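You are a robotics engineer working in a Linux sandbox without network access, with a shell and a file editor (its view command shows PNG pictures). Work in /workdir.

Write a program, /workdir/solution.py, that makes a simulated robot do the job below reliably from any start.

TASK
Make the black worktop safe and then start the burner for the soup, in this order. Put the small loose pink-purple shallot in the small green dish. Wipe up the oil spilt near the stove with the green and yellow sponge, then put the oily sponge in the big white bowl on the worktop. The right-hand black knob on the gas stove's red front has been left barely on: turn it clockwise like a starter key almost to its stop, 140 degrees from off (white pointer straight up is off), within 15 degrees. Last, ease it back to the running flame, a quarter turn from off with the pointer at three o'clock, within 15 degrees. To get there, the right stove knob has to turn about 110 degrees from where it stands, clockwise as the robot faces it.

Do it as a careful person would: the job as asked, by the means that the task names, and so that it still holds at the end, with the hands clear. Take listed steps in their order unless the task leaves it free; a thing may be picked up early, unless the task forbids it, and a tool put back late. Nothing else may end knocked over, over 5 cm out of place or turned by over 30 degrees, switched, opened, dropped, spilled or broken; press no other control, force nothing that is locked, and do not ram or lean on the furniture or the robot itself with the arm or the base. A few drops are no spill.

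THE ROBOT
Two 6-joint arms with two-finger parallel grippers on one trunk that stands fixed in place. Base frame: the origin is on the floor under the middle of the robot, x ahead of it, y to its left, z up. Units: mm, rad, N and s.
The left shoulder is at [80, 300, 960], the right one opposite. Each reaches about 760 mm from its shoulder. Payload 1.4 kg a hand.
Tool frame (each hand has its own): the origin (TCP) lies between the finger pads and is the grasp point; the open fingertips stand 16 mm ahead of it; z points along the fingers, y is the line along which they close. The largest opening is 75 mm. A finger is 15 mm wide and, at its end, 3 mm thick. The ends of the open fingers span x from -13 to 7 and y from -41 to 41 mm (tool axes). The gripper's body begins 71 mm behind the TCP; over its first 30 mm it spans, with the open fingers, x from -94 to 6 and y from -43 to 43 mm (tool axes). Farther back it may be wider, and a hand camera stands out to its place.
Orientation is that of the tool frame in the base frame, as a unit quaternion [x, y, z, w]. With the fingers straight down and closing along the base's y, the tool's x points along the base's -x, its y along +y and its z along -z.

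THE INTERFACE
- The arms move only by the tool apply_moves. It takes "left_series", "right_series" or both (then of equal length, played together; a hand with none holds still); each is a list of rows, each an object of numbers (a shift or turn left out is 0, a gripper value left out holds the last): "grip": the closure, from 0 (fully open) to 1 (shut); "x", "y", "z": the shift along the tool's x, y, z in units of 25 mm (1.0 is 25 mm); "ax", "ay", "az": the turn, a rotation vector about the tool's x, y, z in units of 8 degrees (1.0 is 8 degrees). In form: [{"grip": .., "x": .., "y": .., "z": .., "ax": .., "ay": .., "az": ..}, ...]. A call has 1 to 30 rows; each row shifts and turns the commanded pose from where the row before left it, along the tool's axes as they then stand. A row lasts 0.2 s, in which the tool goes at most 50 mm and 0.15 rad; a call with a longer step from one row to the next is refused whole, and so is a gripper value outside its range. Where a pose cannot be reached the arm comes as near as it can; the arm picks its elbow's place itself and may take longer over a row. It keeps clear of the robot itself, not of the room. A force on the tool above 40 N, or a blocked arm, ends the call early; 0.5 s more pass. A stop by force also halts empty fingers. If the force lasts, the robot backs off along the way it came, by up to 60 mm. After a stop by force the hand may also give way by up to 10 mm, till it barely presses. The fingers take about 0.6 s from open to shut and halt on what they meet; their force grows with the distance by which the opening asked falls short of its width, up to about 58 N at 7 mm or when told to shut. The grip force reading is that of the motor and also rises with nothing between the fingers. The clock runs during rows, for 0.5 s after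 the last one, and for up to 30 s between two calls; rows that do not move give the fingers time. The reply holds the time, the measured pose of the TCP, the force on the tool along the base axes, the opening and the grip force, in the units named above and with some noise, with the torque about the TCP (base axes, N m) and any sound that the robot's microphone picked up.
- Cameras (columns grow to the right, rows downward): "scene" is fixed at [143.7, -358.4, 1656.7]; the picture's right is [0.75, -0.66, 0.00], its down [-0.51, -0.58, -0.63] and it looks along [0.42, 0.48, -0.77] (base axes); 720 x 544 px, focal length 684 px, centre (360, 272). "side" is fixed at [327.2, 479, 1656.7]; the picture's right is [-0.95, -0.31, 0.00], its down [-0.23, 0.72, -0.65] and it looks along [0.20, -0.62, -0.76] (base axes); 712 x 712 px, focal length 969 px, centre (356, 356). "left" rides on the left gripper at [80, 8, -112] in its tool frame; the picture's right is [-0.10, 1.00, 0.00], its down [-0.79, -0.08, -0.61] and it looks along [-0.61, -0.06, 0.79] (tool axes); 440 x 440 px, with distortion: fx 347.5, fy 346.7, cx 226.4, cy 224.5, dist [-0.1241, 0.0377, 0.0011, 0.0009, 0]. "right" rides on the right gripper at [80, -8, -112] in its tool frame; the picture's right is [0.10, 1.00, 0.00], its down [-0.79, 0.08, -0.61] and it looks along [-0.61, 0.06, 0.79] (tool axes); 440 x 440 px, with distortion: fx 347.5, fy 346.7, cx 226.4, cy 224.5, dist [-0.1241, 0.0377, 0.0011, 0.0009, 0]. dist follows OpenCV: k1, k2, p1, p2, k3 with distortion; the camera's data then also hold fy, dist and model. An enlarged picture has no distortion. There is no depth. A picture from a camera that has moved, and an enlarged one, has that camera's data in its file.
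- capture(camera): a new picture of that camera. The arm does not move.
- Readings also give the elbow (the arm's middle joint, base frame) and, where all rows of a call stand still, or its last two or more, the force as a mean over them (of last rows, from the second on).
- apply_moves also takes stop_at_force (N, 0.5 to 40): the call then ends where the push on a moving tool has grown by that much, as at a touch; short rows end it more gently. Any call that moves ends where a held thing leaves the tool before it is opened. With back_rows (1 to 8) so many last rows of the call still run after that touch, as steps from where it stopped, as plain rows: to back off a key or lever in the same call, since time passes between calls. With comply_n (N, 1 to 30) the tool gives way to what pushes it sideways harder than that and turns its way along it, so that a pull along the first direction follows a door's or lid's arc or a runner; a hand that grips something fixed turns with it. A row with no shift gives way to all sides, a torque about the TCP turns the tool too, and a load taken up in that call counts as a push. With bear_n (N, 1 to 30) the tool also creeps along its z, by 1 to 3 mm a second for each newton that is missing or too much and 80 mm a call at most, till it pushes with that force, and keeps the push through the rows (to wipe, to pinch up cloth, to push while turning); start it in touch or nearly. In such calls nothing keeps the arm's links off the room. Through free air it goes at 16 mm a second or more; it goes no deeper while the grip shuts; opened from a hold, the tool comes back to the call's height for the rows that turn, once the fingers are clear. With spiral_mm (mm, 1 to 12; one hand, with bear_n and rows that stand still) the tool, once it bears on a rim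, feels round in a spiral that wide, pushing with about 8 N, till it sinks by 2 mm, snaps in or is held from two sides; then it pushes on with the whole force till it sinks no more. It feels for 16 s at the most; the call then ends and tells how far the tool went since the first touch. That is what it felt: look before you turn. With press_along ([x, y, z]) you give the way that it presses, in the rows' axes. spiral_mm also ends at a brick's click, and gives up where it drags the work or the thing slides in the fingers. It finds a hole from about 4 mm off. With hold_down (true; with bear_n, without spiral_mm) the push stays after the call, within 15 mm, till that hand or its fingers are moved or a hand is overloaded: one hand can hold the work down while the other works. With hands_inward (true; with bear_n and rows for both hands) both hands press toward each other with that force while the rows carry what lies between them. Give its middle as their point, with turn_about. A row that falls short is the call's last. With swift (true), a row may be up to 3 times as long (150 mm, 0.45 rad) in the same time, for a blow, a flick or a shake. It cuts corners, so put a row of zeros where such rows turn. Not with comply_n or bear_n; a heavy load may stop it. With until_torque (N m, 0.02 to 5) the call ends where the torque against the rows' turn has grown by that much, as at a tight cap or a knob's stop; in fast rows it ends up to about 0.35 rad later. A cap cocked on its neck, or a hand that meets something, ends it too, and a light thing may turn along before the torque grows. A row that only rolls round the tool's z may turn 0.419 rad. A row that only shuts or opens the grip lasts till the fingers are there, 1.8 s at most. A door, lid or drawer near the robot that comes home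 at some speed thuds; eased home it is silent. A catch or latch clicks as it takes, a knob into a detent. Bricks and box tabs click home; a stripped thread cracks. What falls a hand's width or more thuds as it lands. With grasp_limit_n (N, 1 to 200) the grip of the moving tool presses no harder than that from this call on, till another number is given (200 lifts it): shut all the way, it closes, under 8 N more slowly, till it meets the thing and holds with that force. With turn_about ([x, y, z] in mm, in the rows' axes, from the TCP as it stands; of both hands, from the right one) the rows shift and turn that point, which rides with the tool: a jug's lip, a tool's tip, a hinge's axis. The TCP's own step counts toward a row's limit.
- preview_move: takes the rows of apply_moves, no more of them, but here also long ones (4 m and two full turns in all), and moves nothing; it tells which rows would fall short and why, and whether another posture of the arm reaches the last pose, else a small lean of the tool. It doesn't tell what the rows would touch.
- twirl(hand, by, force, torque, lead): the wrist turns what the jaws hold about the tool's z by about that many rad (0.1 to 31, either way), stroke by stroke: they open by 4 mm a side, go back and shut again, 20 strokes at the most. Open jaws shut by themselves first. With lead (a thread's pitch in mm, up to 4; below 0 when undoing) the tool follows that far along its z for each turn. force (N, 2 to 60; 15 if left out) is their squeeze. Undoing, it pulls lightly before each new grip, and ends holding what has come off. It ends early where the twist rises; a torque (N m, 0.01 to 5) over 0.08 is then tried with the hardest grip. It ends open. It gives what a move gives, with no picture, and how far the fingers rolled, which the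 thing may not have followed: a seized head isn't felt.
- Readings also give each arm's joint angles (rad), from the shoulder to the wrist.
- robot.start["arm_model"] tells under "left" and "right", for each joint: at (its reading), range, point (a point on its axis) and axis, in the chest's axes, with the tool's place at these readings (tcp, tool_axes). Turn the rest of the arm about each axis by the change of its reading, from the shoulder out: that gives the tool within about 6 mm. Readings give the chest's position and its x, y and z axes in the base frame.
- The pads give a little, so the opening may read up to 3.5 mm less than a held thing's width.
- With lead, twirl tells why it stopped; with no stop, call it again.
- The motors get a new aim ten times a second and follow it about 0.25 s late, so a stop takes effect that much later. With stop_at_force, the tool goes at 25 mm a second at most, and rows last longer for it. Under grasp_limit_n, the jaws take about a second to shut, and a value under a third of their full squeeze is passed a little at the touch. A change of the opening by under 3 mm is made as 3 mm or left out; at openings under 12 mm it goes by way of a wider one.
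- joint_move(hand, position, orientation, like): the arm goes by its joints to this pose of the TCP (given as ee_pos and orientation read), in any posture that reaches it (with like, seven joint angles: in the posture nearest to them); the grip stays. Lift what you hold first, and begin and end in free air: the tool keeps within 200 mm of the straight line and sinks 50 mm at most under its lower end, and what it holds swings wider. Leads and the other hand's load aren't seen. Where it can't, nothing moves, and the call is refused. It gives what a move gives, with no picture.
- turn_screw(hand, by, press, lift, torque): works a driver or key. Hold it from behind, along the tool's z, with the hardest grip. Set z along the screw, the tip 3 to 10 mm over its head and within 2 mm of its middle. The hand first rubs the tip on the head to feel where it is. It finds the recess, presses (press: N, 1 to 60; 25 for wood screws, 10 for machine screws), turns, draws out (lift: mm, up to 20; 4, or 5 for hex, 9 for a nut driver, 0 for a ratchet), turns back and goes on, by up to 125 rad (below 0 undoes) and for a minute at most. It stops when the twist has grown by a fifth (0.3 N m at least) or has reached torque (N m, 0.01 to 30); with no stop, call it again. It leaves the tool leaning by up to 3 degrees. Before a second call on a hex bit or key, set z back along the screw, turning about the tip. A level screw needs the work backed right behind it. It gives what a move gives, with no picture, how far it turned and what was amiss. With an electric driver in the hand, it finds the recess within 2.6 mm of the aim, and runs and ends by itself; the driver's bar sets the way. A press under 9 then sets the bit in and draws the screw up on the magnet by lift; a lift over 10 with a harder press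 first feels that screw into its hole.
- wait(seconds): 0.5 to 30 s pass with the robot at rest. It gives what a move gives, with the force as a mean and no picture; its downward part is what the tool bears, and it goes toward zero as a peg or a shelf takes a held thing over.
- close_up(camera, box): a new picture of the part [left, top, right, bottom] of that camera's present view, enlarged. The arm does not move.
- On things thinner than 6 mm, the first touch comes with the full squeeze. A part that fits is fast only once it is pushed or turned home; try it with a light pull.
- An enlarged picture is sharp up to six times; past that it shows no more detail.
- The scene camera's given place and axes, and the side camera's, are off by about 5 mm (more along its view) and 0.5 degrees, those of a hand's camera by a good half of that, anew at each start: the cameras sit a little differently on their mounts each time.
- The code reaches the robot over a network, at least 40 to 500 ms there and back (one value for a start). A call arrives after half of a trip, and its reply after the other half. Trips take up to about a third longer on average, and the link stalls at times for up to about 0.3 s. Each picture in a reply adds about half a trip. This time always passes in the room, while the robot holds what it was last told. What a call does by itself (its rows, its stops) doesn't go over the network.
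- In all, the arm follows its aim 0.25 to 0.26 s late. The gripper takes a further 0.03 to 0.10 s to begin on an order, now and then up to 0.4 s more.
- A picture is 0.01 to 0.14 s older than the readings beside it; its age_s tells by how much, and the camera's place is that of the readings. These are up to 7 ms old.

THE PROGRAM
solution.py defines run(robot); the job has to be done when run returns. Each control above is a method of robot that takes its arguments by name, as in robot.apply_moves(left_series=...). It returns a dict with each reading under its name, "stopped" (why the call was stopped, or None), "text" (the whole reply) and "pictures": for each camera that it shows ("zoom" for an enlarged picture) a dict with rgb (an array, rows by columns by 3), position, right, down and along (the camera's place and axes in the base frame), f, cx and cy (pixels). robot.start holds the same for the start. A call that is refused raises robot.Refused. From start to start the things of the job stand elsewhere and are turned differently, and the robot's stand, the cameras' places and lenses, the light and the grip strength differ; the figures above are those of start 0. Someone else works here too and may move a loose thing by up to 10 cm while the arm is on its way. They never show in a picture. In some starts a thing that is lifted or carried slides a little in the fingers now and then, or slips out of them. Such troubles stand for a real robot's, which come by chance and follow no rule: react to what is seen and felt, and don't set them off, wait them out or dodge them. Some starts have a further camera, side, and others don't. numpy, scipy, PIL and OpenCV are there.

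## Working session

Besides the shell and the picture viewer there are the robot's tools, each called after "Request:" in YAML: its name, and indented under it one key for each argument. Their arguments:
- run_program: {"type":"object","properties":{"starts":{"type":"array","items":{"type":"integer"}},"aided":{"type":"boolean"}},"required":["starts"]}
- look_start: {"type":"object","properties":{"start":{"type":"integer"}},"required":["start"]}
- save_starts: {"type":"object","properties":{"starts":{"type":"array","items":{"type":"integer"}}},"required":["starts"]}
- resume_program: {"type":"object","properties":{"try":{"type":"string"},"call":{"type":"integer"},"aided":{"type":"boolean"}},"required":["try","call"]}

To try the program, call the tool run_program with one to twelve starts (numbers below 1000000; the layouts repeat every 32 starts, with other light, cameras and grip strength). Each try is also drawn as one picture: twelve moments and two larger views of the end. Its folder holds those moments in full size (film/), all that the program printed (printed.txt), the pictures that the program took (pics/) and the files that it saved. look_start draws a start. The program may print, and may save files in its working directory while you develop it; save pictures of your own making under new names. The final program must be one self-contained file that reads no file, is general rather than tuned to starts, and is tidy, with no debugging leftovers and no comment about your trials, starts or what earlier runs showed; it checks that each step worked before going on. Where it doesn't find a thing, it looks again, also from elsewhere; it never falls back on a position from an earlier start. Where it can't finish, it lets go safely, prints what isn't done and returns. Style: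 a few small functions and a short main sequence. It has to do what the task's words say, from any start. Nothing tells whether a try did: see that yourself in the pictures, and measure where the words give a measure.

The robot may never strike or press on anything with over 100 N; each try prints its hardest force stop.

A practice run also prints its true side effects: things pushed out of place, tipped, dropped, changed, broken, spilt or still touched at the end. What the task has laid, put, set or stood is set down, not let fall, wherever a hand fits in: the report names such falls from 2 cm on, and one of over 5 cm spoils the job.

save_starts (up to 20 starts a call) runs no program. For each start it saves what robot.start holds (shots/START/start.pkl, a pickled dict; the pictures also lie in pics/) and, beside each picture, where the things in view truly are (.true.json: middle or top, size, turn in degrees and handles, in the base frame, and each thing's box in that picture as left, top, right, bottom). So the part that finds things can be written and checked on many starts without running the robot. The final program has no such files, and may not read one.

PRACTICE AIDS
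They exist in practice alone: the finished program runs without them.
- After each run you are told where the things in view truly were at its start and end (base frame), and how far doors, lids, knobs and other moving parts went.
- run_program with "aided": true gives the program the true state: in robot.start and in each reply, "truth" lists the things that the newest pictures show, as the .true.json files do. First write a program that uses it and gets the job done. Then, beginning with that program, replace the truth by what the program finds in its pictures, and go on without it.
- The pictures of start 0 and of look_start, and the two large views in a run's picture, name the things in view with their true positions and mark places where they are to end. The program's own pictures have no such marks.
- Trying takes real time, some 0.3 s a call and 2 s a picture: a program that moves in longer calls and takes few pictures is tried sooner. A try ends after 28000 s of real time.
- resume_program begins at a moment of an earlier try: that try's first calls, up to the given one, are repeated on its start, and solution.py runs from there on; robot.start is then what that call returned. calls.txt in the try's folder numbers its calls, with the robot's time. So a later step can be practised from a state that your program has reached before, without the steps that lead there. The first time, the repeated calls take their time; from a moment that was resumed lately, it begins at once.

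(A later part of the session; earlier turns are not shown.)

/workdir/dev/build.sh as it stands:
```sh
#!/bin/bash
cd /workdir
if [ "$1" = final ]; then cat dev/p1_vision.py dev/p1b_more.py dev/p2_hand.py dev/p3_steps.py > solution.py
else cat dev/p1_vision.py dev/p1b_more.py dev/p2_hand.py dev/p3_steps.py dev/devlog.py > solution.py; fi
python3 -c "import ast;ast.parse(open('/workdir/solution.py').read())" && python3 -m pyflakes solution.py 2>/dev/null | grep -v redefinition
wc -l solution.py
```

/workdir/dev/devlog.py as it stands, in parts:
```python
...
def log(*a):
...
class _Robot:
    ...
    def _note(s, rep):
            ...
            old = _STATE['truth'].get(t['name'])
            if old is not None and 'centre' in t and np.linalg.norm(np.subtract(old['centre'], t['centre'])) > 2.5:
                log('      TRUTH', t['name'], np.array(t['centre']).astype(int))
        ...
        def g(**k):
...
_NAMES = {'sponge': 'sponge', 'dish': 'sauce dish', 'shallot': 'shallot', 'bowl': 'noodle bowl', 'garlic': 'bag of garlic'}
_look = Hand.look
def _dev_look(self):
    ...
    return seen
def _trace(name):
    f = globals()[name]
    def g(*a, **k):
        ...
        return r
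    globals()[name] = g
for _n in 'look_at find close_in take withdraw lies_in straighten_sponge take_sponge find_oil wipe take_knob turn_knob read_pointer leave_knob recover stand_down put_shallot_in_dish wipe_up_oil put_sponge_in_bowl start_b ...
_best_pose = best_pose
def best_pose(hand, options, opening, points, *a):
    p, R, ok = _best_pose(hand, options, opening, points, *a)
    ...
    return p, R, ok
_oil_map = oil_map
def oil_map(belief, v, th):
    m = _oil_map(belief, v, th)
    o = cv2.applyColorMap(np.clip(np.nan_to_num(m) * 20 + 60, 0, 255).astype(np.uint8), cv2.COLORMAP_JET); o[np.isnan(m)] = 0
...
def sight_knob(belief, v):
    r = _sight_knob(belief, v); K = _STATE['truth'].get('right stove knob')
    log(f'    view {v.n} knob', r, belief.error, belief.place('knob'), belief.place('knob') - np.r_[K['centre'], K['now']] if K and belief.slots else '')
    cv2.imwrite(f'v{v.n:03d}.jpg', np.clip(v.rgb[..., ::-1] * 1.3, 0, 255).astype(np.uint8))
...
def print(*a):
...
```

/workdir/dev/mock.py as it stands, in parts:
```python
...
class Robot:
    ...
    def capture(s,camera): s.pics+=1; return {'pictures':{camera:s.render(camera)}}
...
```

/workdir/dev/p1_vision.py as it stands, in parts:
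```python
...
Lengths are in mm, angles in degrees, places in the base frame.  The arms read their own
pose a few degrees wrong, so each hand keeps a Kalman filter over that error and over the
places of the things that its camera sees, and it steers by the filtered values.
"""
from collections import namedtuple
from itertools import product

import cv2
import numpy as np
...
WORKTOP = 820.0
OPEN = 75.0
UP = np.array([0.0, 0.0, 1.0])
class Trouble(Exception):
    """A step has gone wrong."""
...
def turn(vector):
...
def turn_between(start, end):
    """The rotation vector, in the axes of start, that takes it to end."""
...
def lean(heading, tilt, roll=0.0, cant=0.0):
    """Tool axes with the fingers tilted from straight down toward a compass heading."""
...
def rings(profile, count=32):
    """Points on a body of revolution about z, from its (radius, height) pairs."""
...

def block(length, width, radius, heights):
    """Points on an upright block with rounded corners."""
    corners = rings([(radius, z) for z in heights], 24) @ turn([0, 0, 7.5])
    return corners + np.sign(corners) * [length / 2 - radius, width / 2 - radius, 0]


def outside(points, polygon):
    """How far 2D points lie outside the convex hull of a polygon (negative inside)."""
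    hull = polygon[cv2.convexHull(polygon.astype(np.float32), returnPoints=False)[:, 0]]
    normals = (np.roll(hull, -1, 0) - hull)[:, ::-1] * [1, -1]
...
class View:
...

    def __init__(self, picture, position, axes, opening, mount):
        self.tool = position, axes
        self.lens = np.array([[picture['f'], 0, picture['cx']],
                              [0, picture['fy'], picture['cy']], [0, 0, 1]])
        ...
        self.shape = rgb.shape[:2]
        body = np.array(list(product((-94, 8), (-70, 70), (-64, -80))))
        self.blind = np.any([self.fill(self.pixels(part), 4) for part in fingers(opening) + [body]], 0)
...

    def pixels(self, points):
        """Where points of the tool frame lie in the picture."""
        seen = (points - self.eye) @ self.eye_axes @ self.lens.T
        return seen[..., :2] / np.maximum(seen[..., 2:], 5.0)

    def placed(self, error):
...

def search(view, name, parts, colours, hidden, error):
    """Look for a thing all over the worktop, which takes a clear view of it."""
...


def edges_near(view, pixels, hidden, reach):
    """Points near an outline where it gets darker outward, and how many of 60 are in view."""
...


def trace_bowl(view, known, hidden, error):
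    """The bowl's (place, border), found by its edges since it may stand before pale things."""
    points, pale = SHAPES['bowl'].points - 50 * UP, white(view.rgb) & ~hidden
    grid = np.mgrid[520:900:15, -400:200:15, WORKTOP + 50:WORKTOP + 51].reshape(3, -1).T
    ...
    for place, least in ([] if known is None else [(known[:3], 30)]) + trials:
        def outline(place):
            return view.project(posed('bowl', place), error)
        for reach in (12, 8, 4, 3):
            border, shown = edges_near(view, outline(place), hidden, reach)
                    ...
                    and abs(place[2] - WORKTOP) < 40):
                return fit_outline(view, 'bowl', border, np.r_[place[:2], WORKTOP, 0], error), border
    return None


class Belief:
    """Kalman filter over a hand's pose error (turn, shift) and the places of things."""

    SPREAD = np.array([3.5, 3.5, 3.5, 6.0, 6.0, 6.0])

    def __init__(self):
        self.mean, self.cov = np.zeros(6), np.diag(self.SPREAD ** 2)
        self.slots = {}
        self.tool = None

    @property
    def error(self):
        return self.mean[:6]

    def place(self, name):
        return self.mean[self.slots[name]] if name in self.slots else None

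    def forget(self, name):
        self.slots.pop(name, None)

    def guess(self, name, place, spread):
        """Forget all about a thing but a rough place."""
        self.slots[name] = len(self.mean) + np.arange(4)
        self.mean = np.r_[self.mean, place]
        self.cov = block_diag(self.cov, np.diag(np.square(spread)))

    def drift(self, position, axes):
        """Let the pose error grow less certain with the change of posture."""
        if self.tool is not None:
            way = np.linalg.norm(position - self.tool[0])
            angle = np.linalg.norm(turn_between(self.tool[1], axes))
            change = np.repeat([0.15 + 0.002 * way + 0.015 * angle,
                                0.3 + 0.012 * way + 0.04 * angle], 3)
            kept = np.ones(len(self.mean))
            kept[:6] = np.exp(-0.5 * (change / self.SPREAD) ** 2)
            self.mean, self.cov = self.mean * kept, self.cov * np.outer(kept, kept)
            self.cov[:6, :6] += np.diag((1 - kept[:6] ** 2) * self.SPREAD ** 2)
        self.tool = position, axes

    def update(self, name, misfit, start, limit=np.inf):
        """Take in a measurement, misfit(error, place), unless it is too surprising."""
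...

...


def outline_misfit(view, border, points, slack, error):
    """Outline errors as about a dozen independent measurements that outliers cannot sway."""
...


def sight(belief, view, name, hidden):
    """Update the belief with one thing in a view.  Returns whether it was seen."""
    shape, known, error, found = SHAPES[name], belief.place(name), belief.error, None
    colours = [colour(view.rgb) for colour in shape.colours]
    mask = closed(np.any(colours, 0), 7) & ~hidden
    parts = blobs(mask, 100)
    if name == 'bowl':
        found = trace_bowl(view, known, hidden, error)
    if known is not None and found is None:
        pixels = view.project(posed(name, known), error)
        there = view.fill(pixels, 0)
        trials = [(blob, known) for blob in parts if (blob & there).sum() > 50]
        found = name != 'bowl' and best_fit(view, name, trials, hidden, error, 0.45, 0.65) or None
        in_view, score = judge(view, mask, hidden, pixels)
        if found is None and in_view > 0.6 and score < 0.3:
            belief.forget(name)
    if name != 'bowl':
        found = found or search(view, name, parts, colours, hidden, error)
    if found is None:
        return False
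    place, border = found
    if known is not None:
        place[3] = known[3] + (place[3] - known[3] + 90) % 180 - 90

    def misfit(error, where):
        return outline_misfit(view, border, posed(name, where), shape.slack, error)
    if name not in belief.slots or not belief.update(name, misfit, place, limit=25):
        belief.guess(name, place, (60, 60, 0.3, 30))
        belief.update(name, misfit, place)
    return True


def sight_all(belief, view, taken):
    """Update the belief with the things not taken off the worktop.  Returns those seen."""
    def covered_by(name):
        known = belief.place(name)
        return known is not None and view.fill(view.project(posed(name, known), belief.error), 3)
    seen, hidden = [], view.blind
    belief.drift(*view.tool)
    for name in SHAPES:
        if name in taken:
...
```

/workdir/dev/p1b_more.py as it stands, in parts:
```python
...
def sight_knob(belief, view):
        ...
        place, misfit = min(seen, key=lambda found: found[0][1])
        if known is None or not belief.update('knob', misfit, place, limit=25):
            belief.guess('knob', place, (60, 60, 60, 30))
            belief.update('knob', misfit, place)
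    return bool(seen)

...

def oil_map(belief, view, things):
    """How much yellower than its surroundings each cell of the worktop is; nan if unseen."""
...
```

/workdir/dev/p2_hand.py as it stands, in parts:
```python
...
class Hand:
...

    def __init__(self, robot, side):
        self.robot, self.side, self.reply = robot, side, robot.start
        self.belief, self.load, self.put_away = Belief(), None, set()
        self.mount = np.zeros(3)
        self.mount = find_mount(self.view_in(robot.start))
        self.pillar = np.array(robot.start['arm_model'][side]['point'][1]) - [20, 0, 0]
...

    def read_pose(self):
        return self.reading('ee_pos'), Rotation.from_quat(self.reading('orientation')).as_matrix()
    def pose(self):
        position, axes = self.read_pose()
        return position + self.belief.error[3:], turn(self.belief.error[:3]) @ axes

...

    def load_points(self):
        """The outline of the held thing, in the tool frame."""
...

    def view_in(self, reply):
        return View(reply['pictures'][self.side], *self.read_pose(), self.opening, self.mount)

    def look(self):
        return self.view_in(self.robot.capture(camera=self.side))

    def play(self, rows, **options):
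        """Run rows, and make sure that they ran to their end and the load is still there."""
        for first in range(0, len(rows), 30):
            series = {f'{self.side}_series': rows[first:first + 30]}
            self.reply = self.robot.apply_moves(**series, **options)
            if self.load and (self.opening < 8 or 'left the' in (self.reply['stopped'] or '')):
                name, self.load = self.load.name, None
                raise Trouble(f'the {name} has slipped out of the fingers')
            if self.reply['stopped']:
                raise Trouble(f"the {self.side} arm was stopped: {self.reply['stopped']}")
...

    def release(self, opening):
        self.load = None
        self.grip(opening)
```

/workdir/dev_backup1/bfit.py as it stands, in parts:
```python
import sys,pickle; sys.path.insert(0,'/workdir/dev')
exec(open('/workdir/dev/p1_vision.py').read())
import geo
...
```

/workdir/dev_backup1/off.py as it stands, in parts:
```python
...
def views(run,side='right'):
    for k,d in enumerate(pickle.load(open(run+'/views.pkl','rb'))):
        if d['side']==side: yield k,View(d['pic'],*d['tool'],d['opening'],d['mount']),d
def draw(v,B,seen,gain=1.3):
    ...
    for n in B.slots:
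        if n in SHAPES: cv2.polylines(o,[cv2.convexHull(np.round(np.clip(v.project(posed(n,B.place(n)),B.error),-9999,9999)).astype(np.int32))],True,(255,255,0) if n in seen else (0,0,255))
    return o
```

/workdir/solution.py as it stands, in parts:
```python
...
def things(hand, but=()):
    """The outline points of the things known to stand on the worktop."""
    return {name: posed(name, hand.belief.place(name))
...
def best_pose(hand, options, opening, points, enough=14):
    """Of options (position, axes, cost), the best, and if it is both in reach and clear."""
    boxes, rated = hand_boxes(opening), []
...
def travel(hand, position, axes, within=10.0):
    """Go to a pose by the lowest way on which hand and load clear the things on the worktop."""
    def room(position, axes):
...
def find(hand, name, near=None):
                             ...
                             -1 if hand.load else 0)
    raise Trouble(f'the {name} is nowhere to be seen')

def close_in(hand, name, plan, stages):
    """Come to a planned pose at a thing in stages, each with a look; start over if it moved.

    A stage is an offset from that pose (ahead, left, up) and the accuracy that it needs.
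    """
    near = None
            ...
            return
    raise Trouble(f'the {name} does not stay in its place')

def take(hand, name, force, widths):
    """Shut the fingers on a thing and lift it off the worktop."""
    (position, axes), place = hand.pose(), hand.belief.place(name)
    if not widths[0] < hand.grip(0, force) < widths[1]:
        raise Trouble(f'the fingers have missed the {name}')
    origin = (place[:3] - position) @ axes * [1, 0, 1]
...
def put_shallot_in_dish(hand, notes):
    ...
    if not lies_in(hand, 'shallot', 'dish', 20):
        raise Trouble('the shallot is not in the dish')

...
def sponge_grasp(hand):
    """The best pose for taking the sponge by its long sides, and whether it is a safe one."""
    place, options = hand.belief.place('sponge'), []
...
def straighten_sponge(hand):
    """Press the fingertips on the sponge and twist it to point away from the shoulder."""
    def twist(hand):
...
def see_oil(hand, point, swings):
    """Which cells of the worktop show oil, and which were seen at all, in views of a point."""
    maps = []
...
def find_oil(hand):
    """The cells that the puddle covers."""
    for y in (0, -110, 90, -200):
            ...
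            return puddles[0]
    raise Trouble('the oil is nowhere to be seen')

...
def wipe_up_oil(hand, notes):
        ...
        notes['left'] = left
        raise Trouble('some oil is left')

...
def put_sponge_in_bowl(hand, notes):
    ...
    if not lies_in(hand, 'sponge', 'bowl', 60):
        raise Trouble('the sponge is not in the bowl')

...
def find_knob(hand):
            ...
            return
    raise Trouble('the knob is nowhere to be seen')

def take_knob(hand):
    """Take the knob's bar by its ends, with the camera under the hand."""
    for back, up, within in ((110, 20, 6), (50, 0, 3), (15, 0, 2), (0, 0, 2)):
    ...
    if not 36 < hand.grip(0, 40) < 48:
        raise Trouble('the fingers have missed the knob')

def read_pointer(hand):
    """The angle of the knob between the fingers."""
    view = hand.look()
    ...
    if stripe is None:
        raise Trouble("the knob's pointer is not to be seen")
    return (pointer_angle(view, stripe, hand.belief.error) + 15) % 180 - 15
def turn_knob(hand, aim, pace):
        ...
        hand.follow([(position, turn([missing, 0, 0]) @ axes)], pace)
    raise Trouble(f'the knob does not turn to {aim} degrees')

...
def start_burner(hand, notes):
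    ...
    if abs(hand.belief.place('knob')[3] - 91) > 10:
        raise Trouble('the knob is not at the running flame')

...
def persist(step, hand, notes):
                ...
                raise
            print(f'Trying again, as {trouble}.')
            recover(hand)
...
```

View /workdir/dev/m1.png

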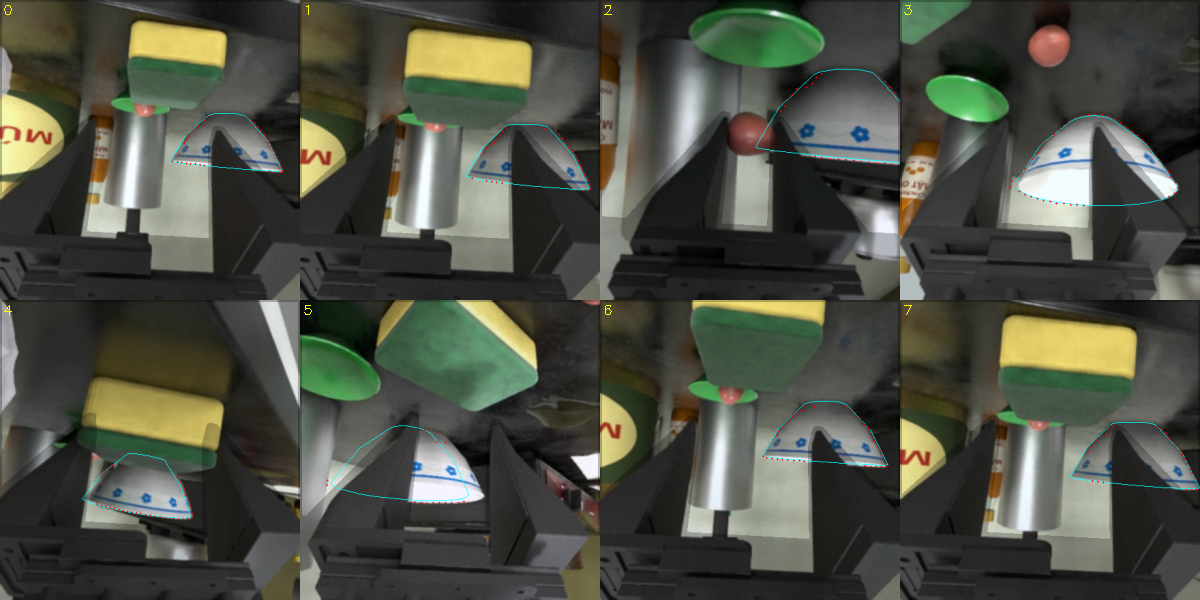

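```bash
cd /workdir; cat > dev/t10.py <<'EOF'
exec(open('/workdir/dev/off.py').read())
import re
ims=[]
for s in (0,2,3,30):
    R=f'runs/008_start{s}'; fs=sorted(glob.glob(R+'/oil*.png')); d=pickle.load(open(R+'/views.pkl','rb'))[0]; K=np.array(d['truth']['right stove knob']['centre'])
    c=(K[:2]+[-48,-190]-[440,-300])/2; r0=int(159-c[0]); c0=int(269-c[1])
    for f in (fs[1],fs[2],fs[3],fs[4]):
        o=cv2.copyMakeBorder(cv2.imread(f),60,60,60,60,0)[r0+10:r0+110,c0+10:c0+110]; o=cv2.resize(o,None,fx=2,fy=2); cv2.circle(o,(100,100),45,(255,255,255)); ims.append(o)
mont(ims,'/workdir/dev/m1.png',8,150)
EOF
rm -f dev/m1.png; python3 dev/t10.py; grep -A16 -m1 "^> wipe$" runs/008_start3/log.txt | cut -c1-175
```

```text
> wipe
    best [605.8  55.5 840.6] head 20 tilt 50 reach 31 gap 215 True
  #52 t=79.7 r n=14  p=[622.3, -22.9, 897.2] F=[-5.9, -2.9, 0.2] T=[-0.01, 0.02, -0.04] w=24.0 g=14.8  
      TRUTH sponge [630 -24 878]
  #53 t=80.9 r n=3  p=[618.9, -23.5, 879.9] F=[-6.7, -4.4, -0.6] T=[-0.01, 0.0, 0.03] w=24.0 g=14.4  
      TRUTH sponge [627 -25 861]
  #54 t=82.7 r n=6  p=[622.4, -21.6, 859.0] F=[0.9, 0.2, 3.4] T=[-0.03, 0.07, -0.02] w=24.0 g=14.6  
      TRUTH sponge [630 -23 841]
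  #55 t=84.1 r n=4  p=[623.5, -21.7, 857.0] F=[2.9, 2.2, 1.4] T=[-0.04, 0.06, -0.03] w=24.2 g=15.3  
  #56 t=85.2 r n=3  p=[622.9, -22.0, 856.2] F=[-1.0, -0.5, 2.4] T=[0.0, 0.03, -0.06] w=24.2 g=15.3  
  #57 t=86.4 r n=3  p=[622.2, -21.9, 855.3] F=[-1.9, -1.0, 2.3] T=[0.04, -0.04, -0.06] w=24.2 g=16.0  
  #58 t=88.2 r n=6 {'bear_n': 6, 'press_along': [0.79, 0.01, 0.61]} p=[623.1, -21.5, 853.8] F=[-0.4, 0.0, 5.3] T=[-0.04, 0.12, -0.02] w=24.2 g=14.4  
  #59 t=94.8 r n=30 {'bear_n': 6, 'press_along': [0.79, 0.01, 0.61]} p=[624.3, 26.4, 848.2] F=[6.7, 1.9, 6.2] T=[-0.14, 0.09, -0.09] w=24.5 g=16.6  
      TRUTH sponge [636  20 837]
  #60 t=96.9 r n=8 {'bear_n': 6, 'press_along': [0.79, 0.01, 0.61]} p=[633.0, 5.1, 847.7] F=[0.9, 5.6, 7.2] T=[0.01, 0.19, -0.12] w=24.5 g=16.2  
      TRUTH sponge [639  13 837]
  #61 t=98.7 r n=6  p=[630.0, -4.0, 852.4] F=[-1.0, 3.2, 4.0] T=[0.12, 0.07, 0.05] w=24.2 g=15.8  
```

View /workdir/dev/m1.png

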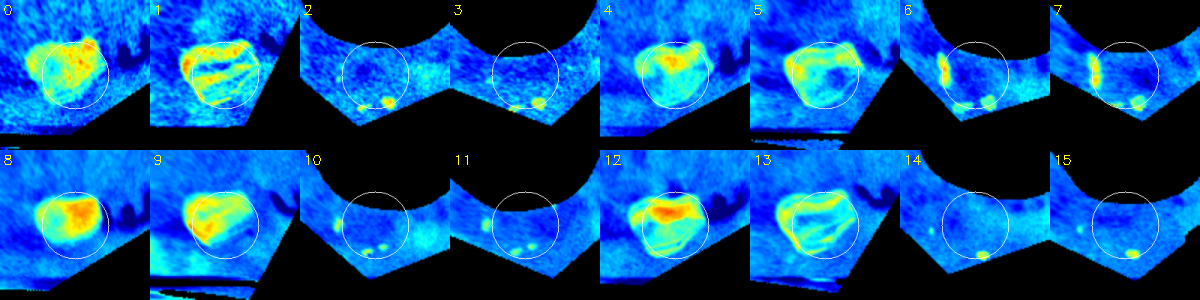

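```bash
cd /workdir; python3 - <<'EOF'
p='/workdir/dev/p1_vision.py'; s=open(p).read()
s=s.replace("from itertools import product\n","from itertools import product\nfrom types import SimpleNamespace\n")
s=s.replace('''pose a few degrees wrong, so each hand keeps a Kalman filter over that error and over the
places of the things that its camera sees, and it steers by the filtered values.''','''poses a few degrees wrong, so a Kalman filter follows those errors together with the places
of the things that the hand cameras see, and the hands steer by the filtered values.''')
s=s.replace('''    def __init__(self, picture, position, axes, opening, mount):
        self.tool = position, axes
''','''    def __init__(self, side, picture, position, axes, opening, mount):
        self.side, self.tool = side, (position, axes)
''')
s=s.replace('''        seen = (points - self.eye) @ self.eye_axes @ self.lens.T
        return seen[..., :2] / np.maximum(seen[..., 2:], 5.0)
''','''        seen = (points - self.eye) @ self.eye_axes
        return seen[..., :2] / np.maximum(seen[..., 2:], 5.0) * self.lens.diagonal()[:2] + self.lens[:2, 2]
''')
s=s.replace('''        body = np.array(list(product((-94, 8), (-70, 70), (-64, -80))))''','''        body = corners([[-94, -70, -80], [8, 70, -64]])''')
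s=s.replace('''def block(length, width, radius, heights):
    """Points on an upright block with rounded corners."""
    corners = rings([(radius, z) for z in heights], 24) @ turn([0, 0, 7.5])
    return corners + np.sign(corners) * [length / 2 - radius, width / 2 - radius, 0]
''','''def block(length, width, radius, heights):
    """Points on an upright block with rounded corners."""
    bends = rings([(radius, z) for z in heights], 24) @ turn([0, 0, 7.5])
    return bends + np.sign(bends) * [length / 2 - radius, width / 2 - radius, 0]


def corners(box):
    return np.array(list(product(*np.transpose(box))))
''')
# search -> locate
a=s.index("def search(view"); b=s.index("def edges_near(")
s=s[:a]+'''def locate(view, name, known, hidden, error):
    """A thing's (place, border), by its colours: where it was, or else in clear view anywhere."""
    shape, found, trials = SHAPES[name], None, []
    colours = [colour(view.rgb) for colour in shape.colours]
    parts = blobs(closed(np.any(colours, 0), 7) & ~hidden, 100)
    if known is not None:
        there = view.fill(view.project(posed(name, known), error), 0)
        found = best_fit(view, name, [(blob, known) for blob in parts if (blob & there).sum() > 50],
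                         hidden, error, 0.45, 0.65)
    for blob in [] if found else parts:
        middle = view.on_level(pixels_of(blob).mean(0), WORKTOP + shape.points[:, 2].mean(), error)
        first = np.r_[middle[:2], WORKTOP, 0]
        size = view.fill(view.project(posed(name, first), error), 0).sum()
        if (440 < first[0] < 900 and abs(first[1]) < 500 and 0.5 < blob.sum() / (size + 1) < 2.5
                and min(colour[blob].mean() for colour in colours) > 0.03):
            trials += [(blob, first + [0, 0, 0, angle]) for angle in shape.turns]
    return found or best_fit(view, name, trials, hidden, error, 0.8, 0.8 - 0.04 * shape.slack)


'''+s[b:]
s=s.replace('''def trace_bowl(view, known, hidden, error):
    """The bowl's (place, border), found by its edges since it may stand before pale things."""
    points, pale = SHAPES['bowl'].points - 50 * UP, white(view.rgb) & ~hidden''','''def trace(view, name, known, hidden, error):
    """The same by its edges, for a white thing that may stand before other pale things."""
    def outline(place):
        return view.project(posed(name, place), error)
    points, pale = SHAPES[name].points - 50 * UP, white(view.rgb) & ~hidden''')
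s=s.replace('''        def outline(place):
            return view.project(posed('bowl', place), error)
''','').replace("return fit_outline(view, 'bowl', border","return fit_outline(view, name, border")
a=s.index("class Belief:"); b=s.index("def outline_misfit(")
s=s[:a]+'''class Belief:
    """Kalman filter over the hands' pose errors (turn, shift) and the places of things."""

    SPREAD = np.array([3.5, 3.5, 3.5, 6.0, 6.0, 6.0])

    def __init__(self):
        self.mean, self.cov, self.slots = np.zeros(0), np.zeros((0, 0)), {}
        self.tools, self.taken = {}, set()
        for side in ('left', 'right'):
            self.guess(side, np.zeros(6), self.SPREAD)

    def __contains__(self, name):
        return name in self.slots

    def __getitem__(self, name):
        return self.mean[self.slots[name]] if name in self else None

    def forget(self, name):
        self.slots.pop(name, None)

    def guess(self, name, value, spread):
        """Forget all about a thing but a rough place."""
        self.slots[name] = len(self.mean) + np.arange(len(value))
        self.mean = np.r_[self.mean, value]
        self.cov = block_diag(self.cov, np.diag(np.square(spread)))

    def drift(self, view):
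        """Let a hand's pose error grow less certain with the change of its posture."""
        (position, axes), slot = self.tools.get(view.side, view.tool), self.slots[view.side]
        way = np.linalg.norm(view.tool[0] - position)
        angle = np.linalg.norm(turn_between(axes, view.tool[1]))
        change = np.repeat([0.15 + 0.002 * way + 0.015 * angle, 0.3 + 0.012 * way + 0.04 * angle], 3)
        kept = np.ones(len(self.mean))
        kept[slot] = np.exp(-0.5 * (change / self.SPREAD) ** 2)
        self.mean, self.cov = self.mean * kept, self.cov * np.outer(kept, kept)
        self.cov[slot, slot] += (1 - kept[slot] ** 2) * self.SPREAD ** 2
        self.tools[view.side] = view.tool

    def update(self, side, name, misfit, start, limit=np.inf):
        """Take in a measurement, misfit(error, place), unless it is too surprising."""
        slot = np.r_[self.slots[side], self.slots[name]]
        mean, cov = self.mean[slot], self.cov[np.ix_(slot, slot)]
        root = np.linalg.cholesky(cov)

        def residuals(v):
            state = mean + root @ v
            return np.r_[misfit(state[:6], state[6:]), v]
        fit = least_squares(residuals, np.linalg.solve(root, np.r_[mean[:6], start] - mean),
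                            max_nfev=30)
        if 2 * fit.cost - np.sum(misfit(mean[:6], start) ** 2) > limit:
            return False
        gain = self.cov[:, slot] @ np.linalg.inv(cov)
        narrowed = root @ np.linalg.inv(fit.jac.T @ fit.jac) @ root.T
        self.mean += gain @ root @ fit.x
        self.cov += gain @ (narrowed - cov) @ gain.T
        return True

    def observe(self, side, name, misfit, start, spread):
        """Take in a sighting; a thing that has been moved starts afresh."""
        if name not in self or not self.update(side, name, misfit, start, limit=25):
            self.guess(name, start, spread)
            self.update(side, name, misfit, start)


'''+s[b:]
a=s.index("def sight(belief")
s=s[:a]+'''def sight(belief, view, name, hidden):
    """Update the belief with one thing in a view.  Returns whether it was seen."""
    known, error = belief[name], belief[view.side]
    if name == 'bowl' and view.eye_at(error)[2] < WORKTOP + 140:
        return False
    found = (trace if name == 'bowl' else locate)(view, name, known, hidden, error)
    if found is None:
        if known is not None:
            pixels = view.project(posed(name, known), error)
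            there, mask = view.fill(pixels, 0) & ~hidden, coloured(view, name)
            if judge(view, mask, hidden, pixels)[0] > 0.6 and mask[there].mean() < 0.35:
                belief.forget(name)
        return False
    place, border = found
    if known is not None:
        place[3] = known[3] + (place[3] - known[3] + 90) % 180 - 90

    def misfit(error, where):
        return outline_misfit(view, border, posed(name, where), SHAPES[name].slack, error)
    belief.observe(view.side, name, misfit, place, (60, 60, 0.3, 30))
    return True


def sight_all(belief, view):
    """Update the belief with the things not taken off the worktop.  Returns those seen."""
    def covered_by(name):
        return name in belief and view.fill(view.project(posed(name, belief[name]), belief[view.side]), 3)
    seen, hidden = [], view.blind
    for name in SHAPES:
        if name in belief.taken:
            hidden = hidden | widen(coloured(view, name), 3)
        elif sight(belief, view, name, hidden | (name == 'sponge' and covered_by('dish'))):
            seen.append(name)
        hidden = hidden | covered_by(name)
    return seen
'''
open(p,'w').write(s)

p='/workdir/dev/p1b_more.py'; s=open(p).read()
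s=s.replace('''    belief.drift(*view.tool)
    error, known, seen = belief.error, belief.place('knob'), []''','''    error, known, seen = belief[view.side], belief['knob'], []''')
s=s.replace('''        if known is None or not belief.update('knob', misfit, place, limit=25):
            belief.guess('knob', place, (60, 60, 60, 30))
            belief.update('knob', misfit, place)
''','''        belief.observe(view.side, 'knob', misfit, place, (60, 60, 60, 30))
''')
s=s.replace("def oil_map(belief, view, things):","def oil_map(view, things, error):").replace("belief.error","error")
open(p,'w').write(s)

p='/workdir/dev/p2_hand.py'; s=open(p).read()
s=s.replace('''    def __init__(self, robot, side):
        self.robot, self.side, self.reply = robot, side, robot.start
        self.belief, self.load, self.put_away = Belief(), None, set()
        self.mount = np.zeros(3)
''','''    def __init__(self, robot, side, belief):
        self.robot, self.side, self.belief, self.reply = robot, side, belief, robot.start
        self.load, self.other, self.mount = None, None, np.zeros(3)
''')
s=s.replace('''    def read_pose(self):''','''    @property
    def error(self):
        return self.belief[self.side]

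    def read_pose(self):''').replace("self.belief.error","self.error")
a=s.index("    def load_points(self)"); b=s.index("    def play(self")
s=s[:a]+'''    def view_in(self, reply):
        picture = reply['pictures'][self.side]
        return View(self.side, picture, *self.read_pose(), self.opening, self.mount)

    def look(self):
        """A new picture, blind where the other hand is."""
        view = self.view_in(self.robot.capture(camera=self.side))
        self.belief.drift(view)
        position, axes = self.other.pose()
        for part in fingers(self.other.opening) + [corners(box) for box in BODY]:
            view.blind |= view.fill(view.project(part @ axes.T + position, self.error), 8)
        return view

'''+s[b:]
s=s.replace('''                name, self.load = self.load.name, None
''','''                name, self.load = self.load.name, None
                self.belief.taken.discard(name)
''')
s=s[:s.index("\n    def release(self")]
open(p,'w').write(s)
EOF
cat > dev/p3_steps.py <<'EOF'


# ---------------------------------------------------------------- looking and reaching

SPOTS = [np.array([x, y, WORKTOP]) for x, y in
         ((600, -240), (690, -70), (570, -100), (570, -330), (740, -200), (600, 40))]


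def things(belief, but=None):
    """The outline points of the things known to stand on the worktop."""
    return {name: posed(name, belief[name]) for name in SHAPES if name in belief and name != but}


def obstacles(belief, but=None):
    """Points on the outlines of those things, and on the sponge's long edges."""
    edges = [np.linspace(points, np.roll(points, 1, 0), 6 if name == 'sponge' else 1)
             for name, points in things(belief, but).items()]
    return np.vstack([np.zeros((0, 3))] + [edge.reshape(-1, 3) for edge in edges])


def best_pose(hand, options, opening, but=None, enough=14):
    """Of options (position, axes, cost), the best, and if it is both in reach and clear."""
    points, boxes, rated = obstacles(hand.belief, but), hand_boxes(opening), []
    for position, axes, cost in options:
        reach = min(hand.reach(position + lift * UP, axes) for lift in (0, 30))
        room = position[2] + (BODY * axes[2]).min(1).sum(1).min() - WORKTOP + 6
        if reach > -15:
            room = min(room, gap((points - position) @ axes, boxes))
        merit = 4 * min(reach, 8) + 3 * min(room, enough) - cost - 1000 * (reach <= -15)
        rated.append((merit, position, axes, reach > 0 and room > 5))
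    return max(rated, key=lambda option: option[0])[1:]


def travel(hand, position, axes, within=10.0):
    """Go to a pose by the lowest way on which hand and load clear the things on the worktop."""
    def room(position, axes):
        local = (points - position) @ axes
        least = gap(local, hand_boxes(hand.opening))
        if hand.load:
            outline = SHAPES[hand.load.name].points
            box = np.array([[outline.min(0), outline.max(0)]])
            least = min(least, gap((local - hand.load.origin) @ hand.load.axes, box))
        return least
    points, start = obstacles(hand.belief), hand.pose()
    if np.linalg.norm(position[:2] - start[0][:2]) < 45:
        return hand.move(position, axes, within, pace=8)
    line = [between(start, (position, axes), share) for share in np.linspace(0, 1, 9)]
    for height in range(875, 965, 10):
        way = [(np.r_[place[:2], max(place[2], height)], turned) for place, turned in line]
        if min(room(*pose) for pose in way[1:-1]) > 15:
            break
    hand.rise(height - 6)
    if min(start[0][2], position[2]) < height:
        hand.follow(way[2::2], 25)
    return hand.move(position, axes, within, pace=20)


def park(hand):
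    travel(hand, np.array([400, 250 if hand.side == 'left' else -250, 980.0]), lean(0, 15), 30)


def look_at(hand, point, distance, swing=0):
    """Take in a view with a point in the part that the fingers leave free, and what it shows."""
    options = []
    for tilt in range(15, 61, 5):
        axes = lean(hand.heading(point) + swing, tilt)
        eye = point - distance * axes @ [-0.33, 0, 0.94]
        options.append((eye - axes @ [80, 0, -112], axes, abs(tilt - 22) / 2))
    travel(hand, *best_pose(hand, options, hand.opening)[:2], within=15)
    view = hand.look()
    return view, sight_all(hand.belief, view)


def find(hand, name, near=None):
    """See a thing where it last was, or else look for it all round.  Returns the view."""
    if near is None:
        near = hand.belief[name][:3] if name in hand.belief else SPOTS[name == 'bowl']
    height = SHAPES[name].points[:, 2].mean()
    spots = [near] + sorted(SPOTS, key=lambda spot: np.linalg.norm(spot - near))
    for distance, swing in ((250, 0), (190, 20)):
        for spot in spots:
            view, seen = look_at(hand, spot + height * UP, distance + 4.5 * height, swing)
            if name in seen:
                return view
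    raise Trouble(f'the {name} is nowhere to be seen')


def close_in(hand, name, plan, stages, watcher=None):
    """Come to a planned pose at a thing in stages, each with a look; start over if it moved.

    A stage is how far back from that pose and how far above it to stop, and how exactly.
    """
    def staged(place, back, up):
        spin = turn([0, 0, place[3] - first[3]])
        offset = turn([0, 0, np.degrees(np.arctan2(axes[1, 2], axes[0, 2]))]) @ [-back, 0, up]
        return place[:3] + spin @ (position + offset - first[:3]), spin @ axes

    def reached(back, up, within):
        for _ in range(2):
            aimed = belief[name]
            travel(hand, *staged(aimed, back, up), within)
            if name not in sight_all(belief, watcher.look()) and up == stages[0][1]:
                belief.forget(name)
            shift = np.linalg.norm((belief[name] - aimed) * [1, 1, 1, 0.7]) if name in belief else 99
            if not within < shift < 15:
                break
        return shift < 15
    belief, watcher, near = hand.belief, watcher or hand, None
    for _ in range(5):
        if name not in belief:
            find(watcher, name, near)
        first, (position, axes) = belief[name], plan(hand)
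        if all(reached(*stage) for stage in stages):
            return
        near = first[:3]
        hand.rise(position[2] + stages[0][1])
        travel(hand, *staged(first, *stages[0][:2]))
    raise Trouble(f'the {name} does not stay in its place')


def take(hand, name, force, widths):
    """Shut the fingers on a thing and lift it off the worktop."""
    (position, axes), place = hand.pose(), hand.belief[name]
    if not widths[0] < hand.grip(0, force) < widths[1]:
        raise Trouble(f'the fingers have missed the {name}')
    heading = np.degrees(np.arctan2(axes[1, 2], axes[0, 2]))
    hand.load = Load(name, (place[:3] - position) @ axes * [1, 0, 1],
                     axes.T @ turn([0, 0, heading]), (position, axes))
    hand.belief.forget(name)
    hand.belief.taken.add(name)
    hand.rise(position[2] + 35)


def let_go(hand, opening, height):
    """Open the fingers just enough and draw them out, up to a height."""
    hand.load = None
    hand.grip(opening)
    position, axes = hand.pose()
    hand.move(position + 25 * UP - 15 * axes[:, 2], axes, pace=8)
    hand.rise(height)
    hand.grip(OPEN)


def lies_in(hand, name, vessel):
    """Whether a thing's colours show inside a vessel's rim."""
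    hand.belief.taken.add(name)
    view = find(hand, vessel)
    place, (radius, _, height) = hand.belief[vessel], SHAPES[vessel].points.max(0)
    inside = view.fill(view.project(rings([(0.8 * radius, 0.8 * height)]) + place[:3], hand.error), 0)
    whole = view.fill(view.project(posed(name, place), hand.error), 0)
    if (coloured(view, name) & inside & ~view.blind).sum() < 0.25 * whole.sum():
        hand.belief.taken.remove(name)
    return name in hand.belief.taken


# ---------------------------------------------------------------- the shallot

def plan_shallot_grasp(hand):
    place, options = hand.belief['shallot'][:3], []
    for swing, tilt in product(range(-40, 41, 10), range(20, 51, 5)):
        axes = lean(hand.heading(place) + swing, tilt)
        tip = -(axes @ [7, 0, 16])[2] + 3
        position = place + 13 * UP + axes[:, 2] * (tip - 13) / axes[2, 2]
        options.append((position, axes, 0.2 * abs(swing) + 0.3 * abs(tilt - 30)))
    return best_pose(hand, options, 56, but='shallot')[:2]


def plan_shallot_release(hand):
    place, options = hand.belief['dish'][:3], []
    middle = hand.load.origin + hand.load.axes @ (13 * UP)
    for swing, tilt, height in product(range(-40, 31, 10), range(30, 66, 5), (26, 31, 36)):
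        axes = lean(hand.heading(place) + swing, tilt)
        options.append((place + height * UP - axes @ middle, axes,
                        0.15 * abs(swing) + 0.2 * tilt + height))
    return best_pose(hand, options, 40, but='dish')[:2]


def put_shallot_in_dish(job):
    hand = job.right
    if not hand.load:
        for spot in SPOTS[:2]:
            look_at(hand, spot, 400)
        if 'shallot' not in hand.belief or job.shallot_moved:
            if lies_in(hand, 'shallot', 'dish'):
                return
        if 'dish' not in hand.belief:
            find(hand, 'dish')
        hand.grip(56)
        close_in(hand, 'shallot', plan_shallot_grasp, [(0, 70, 6), (0, 30, 3), (0, 0, 2.5)])
        job.shallot_moved = True
        take(hand, 'shallot', 15, (18, 38))
    close_in(hand, 'dish', plan_shallot_release, [(0, 40, 4), (0, 15, 3), (0, 0, 2.5)])
    let_go(hand, 40, 900)
    if not lies_in(hand, 'shallot', 'dish'):
        raise Trouble('the shallot is not in the dish')


# ---------------------------------------------------------------- the sponge

def sponge_grasp(hand):
    """The best pose for taking the sponge by its long sides, and whether it is a safe one."""
    place, options = hand.belief['sponge'], []
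    for flip, tilt, back, cant in product((0, 180), (45, 50), (10, 20), (0, -6, 6)):
        heading = (place[3] + flip + 180) % 360 - 180
        options.append((place[:3] + turn([0, 0, heading]) @ [-back, 0, 21],
                        lean(heading, tilt, 0, cant),
                        50 - tilt + 0.3 * back + abs(cant) + 0.05 * abs(heading)))
    return best_pose(hand, options, OPEN, but='sponge')


def straighten_sponge(hand):
    """Press the fingertips on the sponge and twist it to point away from the shoulder."""
    def twist():
        place = hand.belief['sponge']
        return np.clip((hand.heading(place) - place[3] + 90) % 180 - 90, -70, 70)

    def pressing(swing):
        place = hand.belief['sponge'][:3]
        axes = lean(hand.heading(place) + swing, 35)
        return place + 23 * UP - axes @ [3, 0, 16], axes
    hand.grip(48)
    close_in(hand, 'sponge', lambda _: pressing(-twist() / 2), [(30, 70, 6), (0, 35, 4)])
    angle, place = twist(), hand.belief['sponge']
    hand.follow([pressing(-angle / 2)], 6)
    hand.follow([pressing(swing) for swing in np.linspace(-angle / 2, angle / 2, 8)[1:]], 16)
    hand.belief.guess('sponge', place + [0, 0, 0, angle], (15, 15, 0.3, 20))
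    hand.rise(900)


def take_sponge(hand):
    for _ in range(2):
        find(hand, 'sponge')
        if sponge_grasp(hand)[2]:
            break
        straighten_sponge(hand)
    hand.grip(OPEN)
    close_in(hand, 'sponge', lambda _: sponge_grasp(hand)[:2], [(50, 65, 6), (15, 38, 2.5), (0, 0, 2.5)])
    take(hand, 'sponge', 18, (12, 64))


def see_oil(hand, point, swings):
    """Which cells of the worktop show oil, and which were seen at all, in views of a point."""
    maps = []
    for swing in swings:
        view, _ = look_at(hand, point, 300, swing)
        maps.append(oil_map(view, things(hand.belief), hand.error))
    excess = np.ma.masked_invalid(maps).mean(0)
    return (excess > 2.3).filled(False), ~np.ma.getmaskarray(excess)


def find_oil(hand):
    """The cells that the puddle covers."""
    for y in (0, -110, 90, -200):
        point = np.array([585, y, WORKTOP])
        for swings in ((0,), (-5, 25)):
            puddles = blobs(closed(see_oil(hand, point, swings)[0], 3), 350)
            if not puddles:
                break
            point = CELLS[puddles[0]].mean(0)
        else:
            return puddles[0]
    raise Trouble('the oil is nowhere to be seen')


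def wipe(hand, oil):
    """Rub the held sponge to and fro over some cells, overshooting since the soft arm lags."""
    load, middle = hand.load, CELLS[oil].mean(0)
    options = [(middle + turn([0, 0, heading]) @ ([15, 45, 0] - load.origin @ load.axes),
                turn([0, 0, heading]) @ load.axes.T, heading) for heading in range(15, 41, 5)]
    axes = best_pose(hand, options, hand.opening)[1]
    level = axes @ load.axes
    (near, right), (far, left) = np.percentile((CELLS[oil] - middle) @ level[:, :2], (0.5, 99.5), 0)
    near, far = min(near + 20, -20), max(far - 36, 8)

    def over(ahead, across, height):
        return middle + level @ [ahead, across, height] - axes @ load.origin, axes
    travel(hand, *over(0, right + 10, 38))
    hand.move(*over(0, right + 10, 10), within=5, pace=8)
    press = {'bear_n': 6, 'press_along': (-UP @ hand.read_pose()[1]).tolist()}
    hand.play([{'x': 0.0}] * 8, **press)
    height = hand.pose()[0][2] - over(0, 0, 0)[0][2]
    left, right = left + 28, right - 15
    path = [(0, left), (near, left), (near, right), (near, left), (far, left), (far, right),
            (far, left), (0, left), (0, right)]
    hand.follow([over(*corner, height) for corner in path], 13, **press)
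    hand.rise(880)


def wipe_up_oil(job):
    park(job.left)
    if job.oil is None:
        job.oil = job.to_wipe = find_oil(job.right)
    if not job.right.load:
        take_sponge(job.right)
    wipe(job.right, job.to_wipe)
    job.wipes += 1
    travel(job.right, job.right.load.home[0] + 40 * UP, job.right.pose()[1])
    oily, seen = see_oil(job.left, CELLS[job.oil].mean(0), (0, 20))
    rest = np.any([np.zeros_like(oily)] + blobs(oily & widen(job.oil, 10), 12), 0)
    if rest.sum() > 0.012 * job.wipes * job.oil.sum() or seen[job.oil].mean() < 0.8:
        job.to_wipe = job.oil | rest
        raise Trouble('some oil is left')


def plan_sponge_release(hand):
    place, options = hand.belief['bowl'][:3], []
    for swing, tilt, height, ahead in product((0, -12, 12), range(45, 76, 5), range(32, 61, 4), (0, 12)):
        heading = hand.heading(place) + swing
        axes = lean(heading, tilt)
        position = place + turn([0, 0, heading]) @ [ahead, 0, height] - axes @ hand.load.origin
        options.append((position, axes, height + 0.3 * (tilt + ahead) + 0.2 * abs(swing)))
    return best_pose(hand, options, 70, enough=7)[:2]


def put_sponge_in_bowl(job):
    hand = job.right
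    if not hand.load:
        park(job.left)
        if lies_in(hand, 'sponge', 'bowl'):
            return
        take_sponge(hand)
    find(job.left, 'bowl')
    close_in(hand, 'bowl', plan_sponge_release, [(150, 60, 8), (0, 62, 5), (0, 0, 3)], job.left)
    let_go(hand, 70, 950)
    park(job.left)
    if not lies_in(hand, 'sponge', 'bowl'):
        raise Trouble('the sponge is not in the bowl')


# ---------------------------------------------------------------- the burner

def find_knob(hand):
    for x, y, heading in ((470, 200, -5), (440, 130, -10), (440, 270, 0), (400, 200, -5)):
        hand.move(np.array([x, y, 960.0]), lean(heading, 50), within=12)
        if sight_knob(hand.belief, hand.look()):
            return
    raise Trouble('the knob is nowhere to be seen')


def take_knob(hand):
    """Take the knob's bar by its ends, with the camera under the hand."""
    hand.grip(62)
    for back, up, within in ((110, 20, 6), (50, 0, 3), (15, 0, 2), (0, 0, 2)):
        place = hand.belief['knob']
        hand.move(place[:3] + [-12 - back, 0, up], turn([place[3] - 92, 0, 0]) @ lean(0, 68),
                  within, pace=25 if back > 40 else 6)
        if back:
            sight_knob(hand.belief, hand.look())
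    if not 36 < hand.grip(0, 40) < 48:
        raise Trouble('the fingers have missed the knob')


def read_pointer(hand):
    """The angle of the knob between the fingers."""
    view = hand.look()
    bar = view.fill(view.pixels(corners([[-10, -24, -4], [8, 24, -4]])), 0)
    stripe = stripe_in(view, bar & ~view.blind)
    if stripe is None:
        raise Trouble("the knob's pointer is not to be seen")
    return (pointer_angle(view, stripe, hand.error) + 15) % 180 - 15


def turn_knob(hand, aim, pace):
    for _ in range(4):
        missing = aim - read_pointer(hand)
        if abs(missing) < 5:
            return
        position, axes = hand.pose()
        hand.follow([(position, turn([missing, 0, 0]) @ axes)], pace)
    raise Trouble(f'the knob does not turn to {aim} degrees')


def leave_knob(hand):
    position, axes = hand.pose()
    if 'knob' in hand.belief and np.linalg.norm(position - hand.belief['knob'][:3]) < 60:
        hand.grip(62)
        hand.move(position - [60, 0, 0], axes, pace=12)


def start_burner(job):
    hand = job.left
    park(job.right)
    find_knob(hand)
    take_knob(hand)
    if not job.lit:
        turn_knob(hand, 139, 20)
        job.lit = True
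    turn_knob(hand, 91, 12)
    leave_knob(hand)
    if not sight_knob(hand.belief, hand.look()):
        find_knob(hand)
    if abs(hand.belief['knob'][3] - 91) > 10:
        raise Trouble('the knob is not at the running flame')


# ---------------------------------------------------------------- the job

def recover(job):
    """Get the hands up and clear of the things, and open if they are empty."""
    leave_knob(job.left)
    if not job.right.load:
        job.right.grip(max(job.right.opening, 56))
    job.right.rise(880 if job.right.load else 920)


def persist(step, job):
    for tries_left in range(5, -1, -1):
        try:
            return step(job)
        except Trouble as trouble:
            if not tries_left:
                raise
            print(f'Trying again, as {trouble}.')
            recover(job)


def stand_down(job):
    """Put back what is still held, and take the hands away from the worktop."""
    recover(job)
    park(job.left)
    if job.right.load:
        position, axes = job.right.load.home
        travel(job.right, position + 35 * UP, axes)
        job.right.move(position + 3 * UP, axes, within=3, pace=6)
        let_go(job.right, OPEN, 920)
    park(job.right)


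def run(robot):
    belief = Belief()
    left, right = Hand(robot, 'left', belief), Hand(robot, 'right', belief)
    left.other, right.other = right, left
    job = SimpleNamespace(left=left, right=right, shallot_moved=False, oil=None, wipes=0, lit=False)
    steps = [put_shallot_in_dish, wipe_up_oil, put_sponge_in_bowl, start_burner]
    try:
        while steps:
            persist(steps[0], job)
            steps.pop(0)
    except (Trouble, robot.Refused) as trouble:
        undone = ', '.join(step.__name__.replace('_', ' ') for step in steps)
        print(f'Stopped, as {trouble}.  Not done: {undone}.')
    try:
        persist(stand_down, job)
    except (Trouble, robot.Refused) as trouble:
        print(f'The hands are not clear, as {trouble}.')
EOF
python3 - <<'EOF'
p='/workdir/dev/devlog.py'; s=open(p).read()
a=s.index("_look = Hand.look"); b=s.index("def _trace(name)")
s=s[:a]+'''_view_in = Hand.view_in
def _dev_view_in(self, rep):
    v = _view_in(self, rep); v.n = len(_VIEWS)
    if rep is not self.robot.start:
        _VIEWS.append(dict(side=self.side, pic=rep['pictures'][self.side], tool=v.tool, opening=self.opening, mount=self.mount, error=self.error.copy(),
                       truth=dict(_STATE['truth']), call=_STATE['calls'], places={n: self.belief[n] for n in self.belief.slots}))
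    return v
Hand.view_in = _dev_view_in
_sight_all = sight_all
def sight_all(belief, v):
    seen = _sight_all(belief, v); T = _STATE['truth']; e = belief[v.side]
    log(f'    view {v.n} {v.side[0]}', e, ' '.join(f"{n[:3]}{'*' if n in seen else ''}{(belief[n][[0,1,3]] if n=='sponge' else belief[n][:2]).astype(int)}" + (f"d{np.round(belief[n][:2] - T[_NAMES[n]]['centre'][:2]).astype(int)}" if _NAMES[n] in T else '') for n in _NAMES if n in belief))
    _VIEWS[v.n].update(after=e.copy(), seen=seen, places_after={n: belief[n] for n in belief.slots}, taken=set(belief.taken), blind=np.packbits(v.blind))
    o = np.clip(v.rgb[..., ::-1] * 1.3, 0, 255).astype(np.uint8).copy(); o[v.blind] = o[v.blind] // 4 * 3
    for n in SHAPES:
        if n in belief:
            cv2.polylines(o, [cv2.convexHull(np.round(np.clip(v.project(posed(n, belief[n]), e), -9999, 9999)).astype(np.int32))], True, (255, 255, 0) if n in seen else (0, 0, 255))
    cv2.imwrite(f'v{v.n:03d}.jpg', o)
    return seen
'''+s[b:]
s=s.replace("    globals()[name] = g","    g.__name__ = name; globals()[name] = g").replace("take withdraw","take let_go")
a=s.index("def best_pose("); b=s.index("_oil_map = oil_map")
s=s[:a]+'''def best_pose(hand, options, opening, but=None, enough=14):
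    p, R, ok = _best_pose(hand, options, opening, but, enough)
    if _sys._getframe(1).f_code.co_name != 'look_at' or not ok:
        log('    best', p, 'head %.0f tilt %.0f' % (np.degrees(np.arctan2(R[1, 2], R[0, 2])), np.degrees(np.arccos(-R[2, 2]))), 'reach %.0f gap %.0f' % (hand.reach(p, R), min(999, gap((obstacles(hand.belief, but) - p) @ R, hand_boxes(opening)))), ok)
    return p, R, ok
'''+s[b:]
s=s.replace("def oil_map(belief, v, th):\n    m = _oil_map(belief, v, th)","def oil_map(v, th, e):\n    m = _oil_map(v, th, e)")
s=s.replace("r, belief.error, belief.place('knob'), belief.place('knob') - np.r_[K['centre'], K['now']] if K and belief.slots else '')","r, belief[v.side], belief['knob'], belief['knob'] - np.r_[K['centre'], K['now']] if K and 'knob' in belief else '')")
s=s.replace("np.linalg.norm(np.subtract(old['centre'], t['centre'])) > 2.5:","np.linalg.norm(np.subtract(old['centre'], t['centre'])) > (2.5 if t['name'] not in ('sponge', 'shallot') else 1.5):")
open(p,'w').write(s)
p='/workdir/dev/off.py'; s=open(p).read()
s=s.replace("View(d['pic']","View(d['side'],d['pic']").replace("if d['side']==side:","if side in (None,d['side']):").replace("B.place(n)),B.error","B[n]),B[v.side]")
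open(p,'w').write(s)
EOF
dev/build.sh; python3 dev/mock.py 0,2,3,30 2>&1 | tail -30 | cut -c1-220
```

```text
1199 solution.py
  mock: shallot in dish off [1. 0.]
  mock: drop shallot fall 8
  mock: sponge in bowl off [6. 3.]
  mock: drop sponge fall 26
0 calls 62 pics 32 t 112 cpu 6 oil 0 knob 138 92
  mock: shallot in dish off [5. 4.]
  mock: drop shallot fall 9
  mock: sponge in bowl off [9. 6.]
  mock: drop sponge fall 39
2 calls 61 pics 32 t 113 cpu 5 oil 0 knob 137 91
  mock: shallot in dish off [ 6. -1.]
  mock: drop shallot fall 9
  mock: sponge in bowl off [-6. -2.]
  mock: drop sponge fall 39
3 calls 60 pics 32 t 109 cpu 5 oil 0 knob 138 89
  mock: shallot in dish off [ 3. -0.]
  mock: drop shallot fall 8
  mock: sponge in bowl off [ 8. -1.]
  mock: drop sponge fall 18
30 calls 63 pics 32 t 113 cpu 5 oil 0 knob 139 91
```

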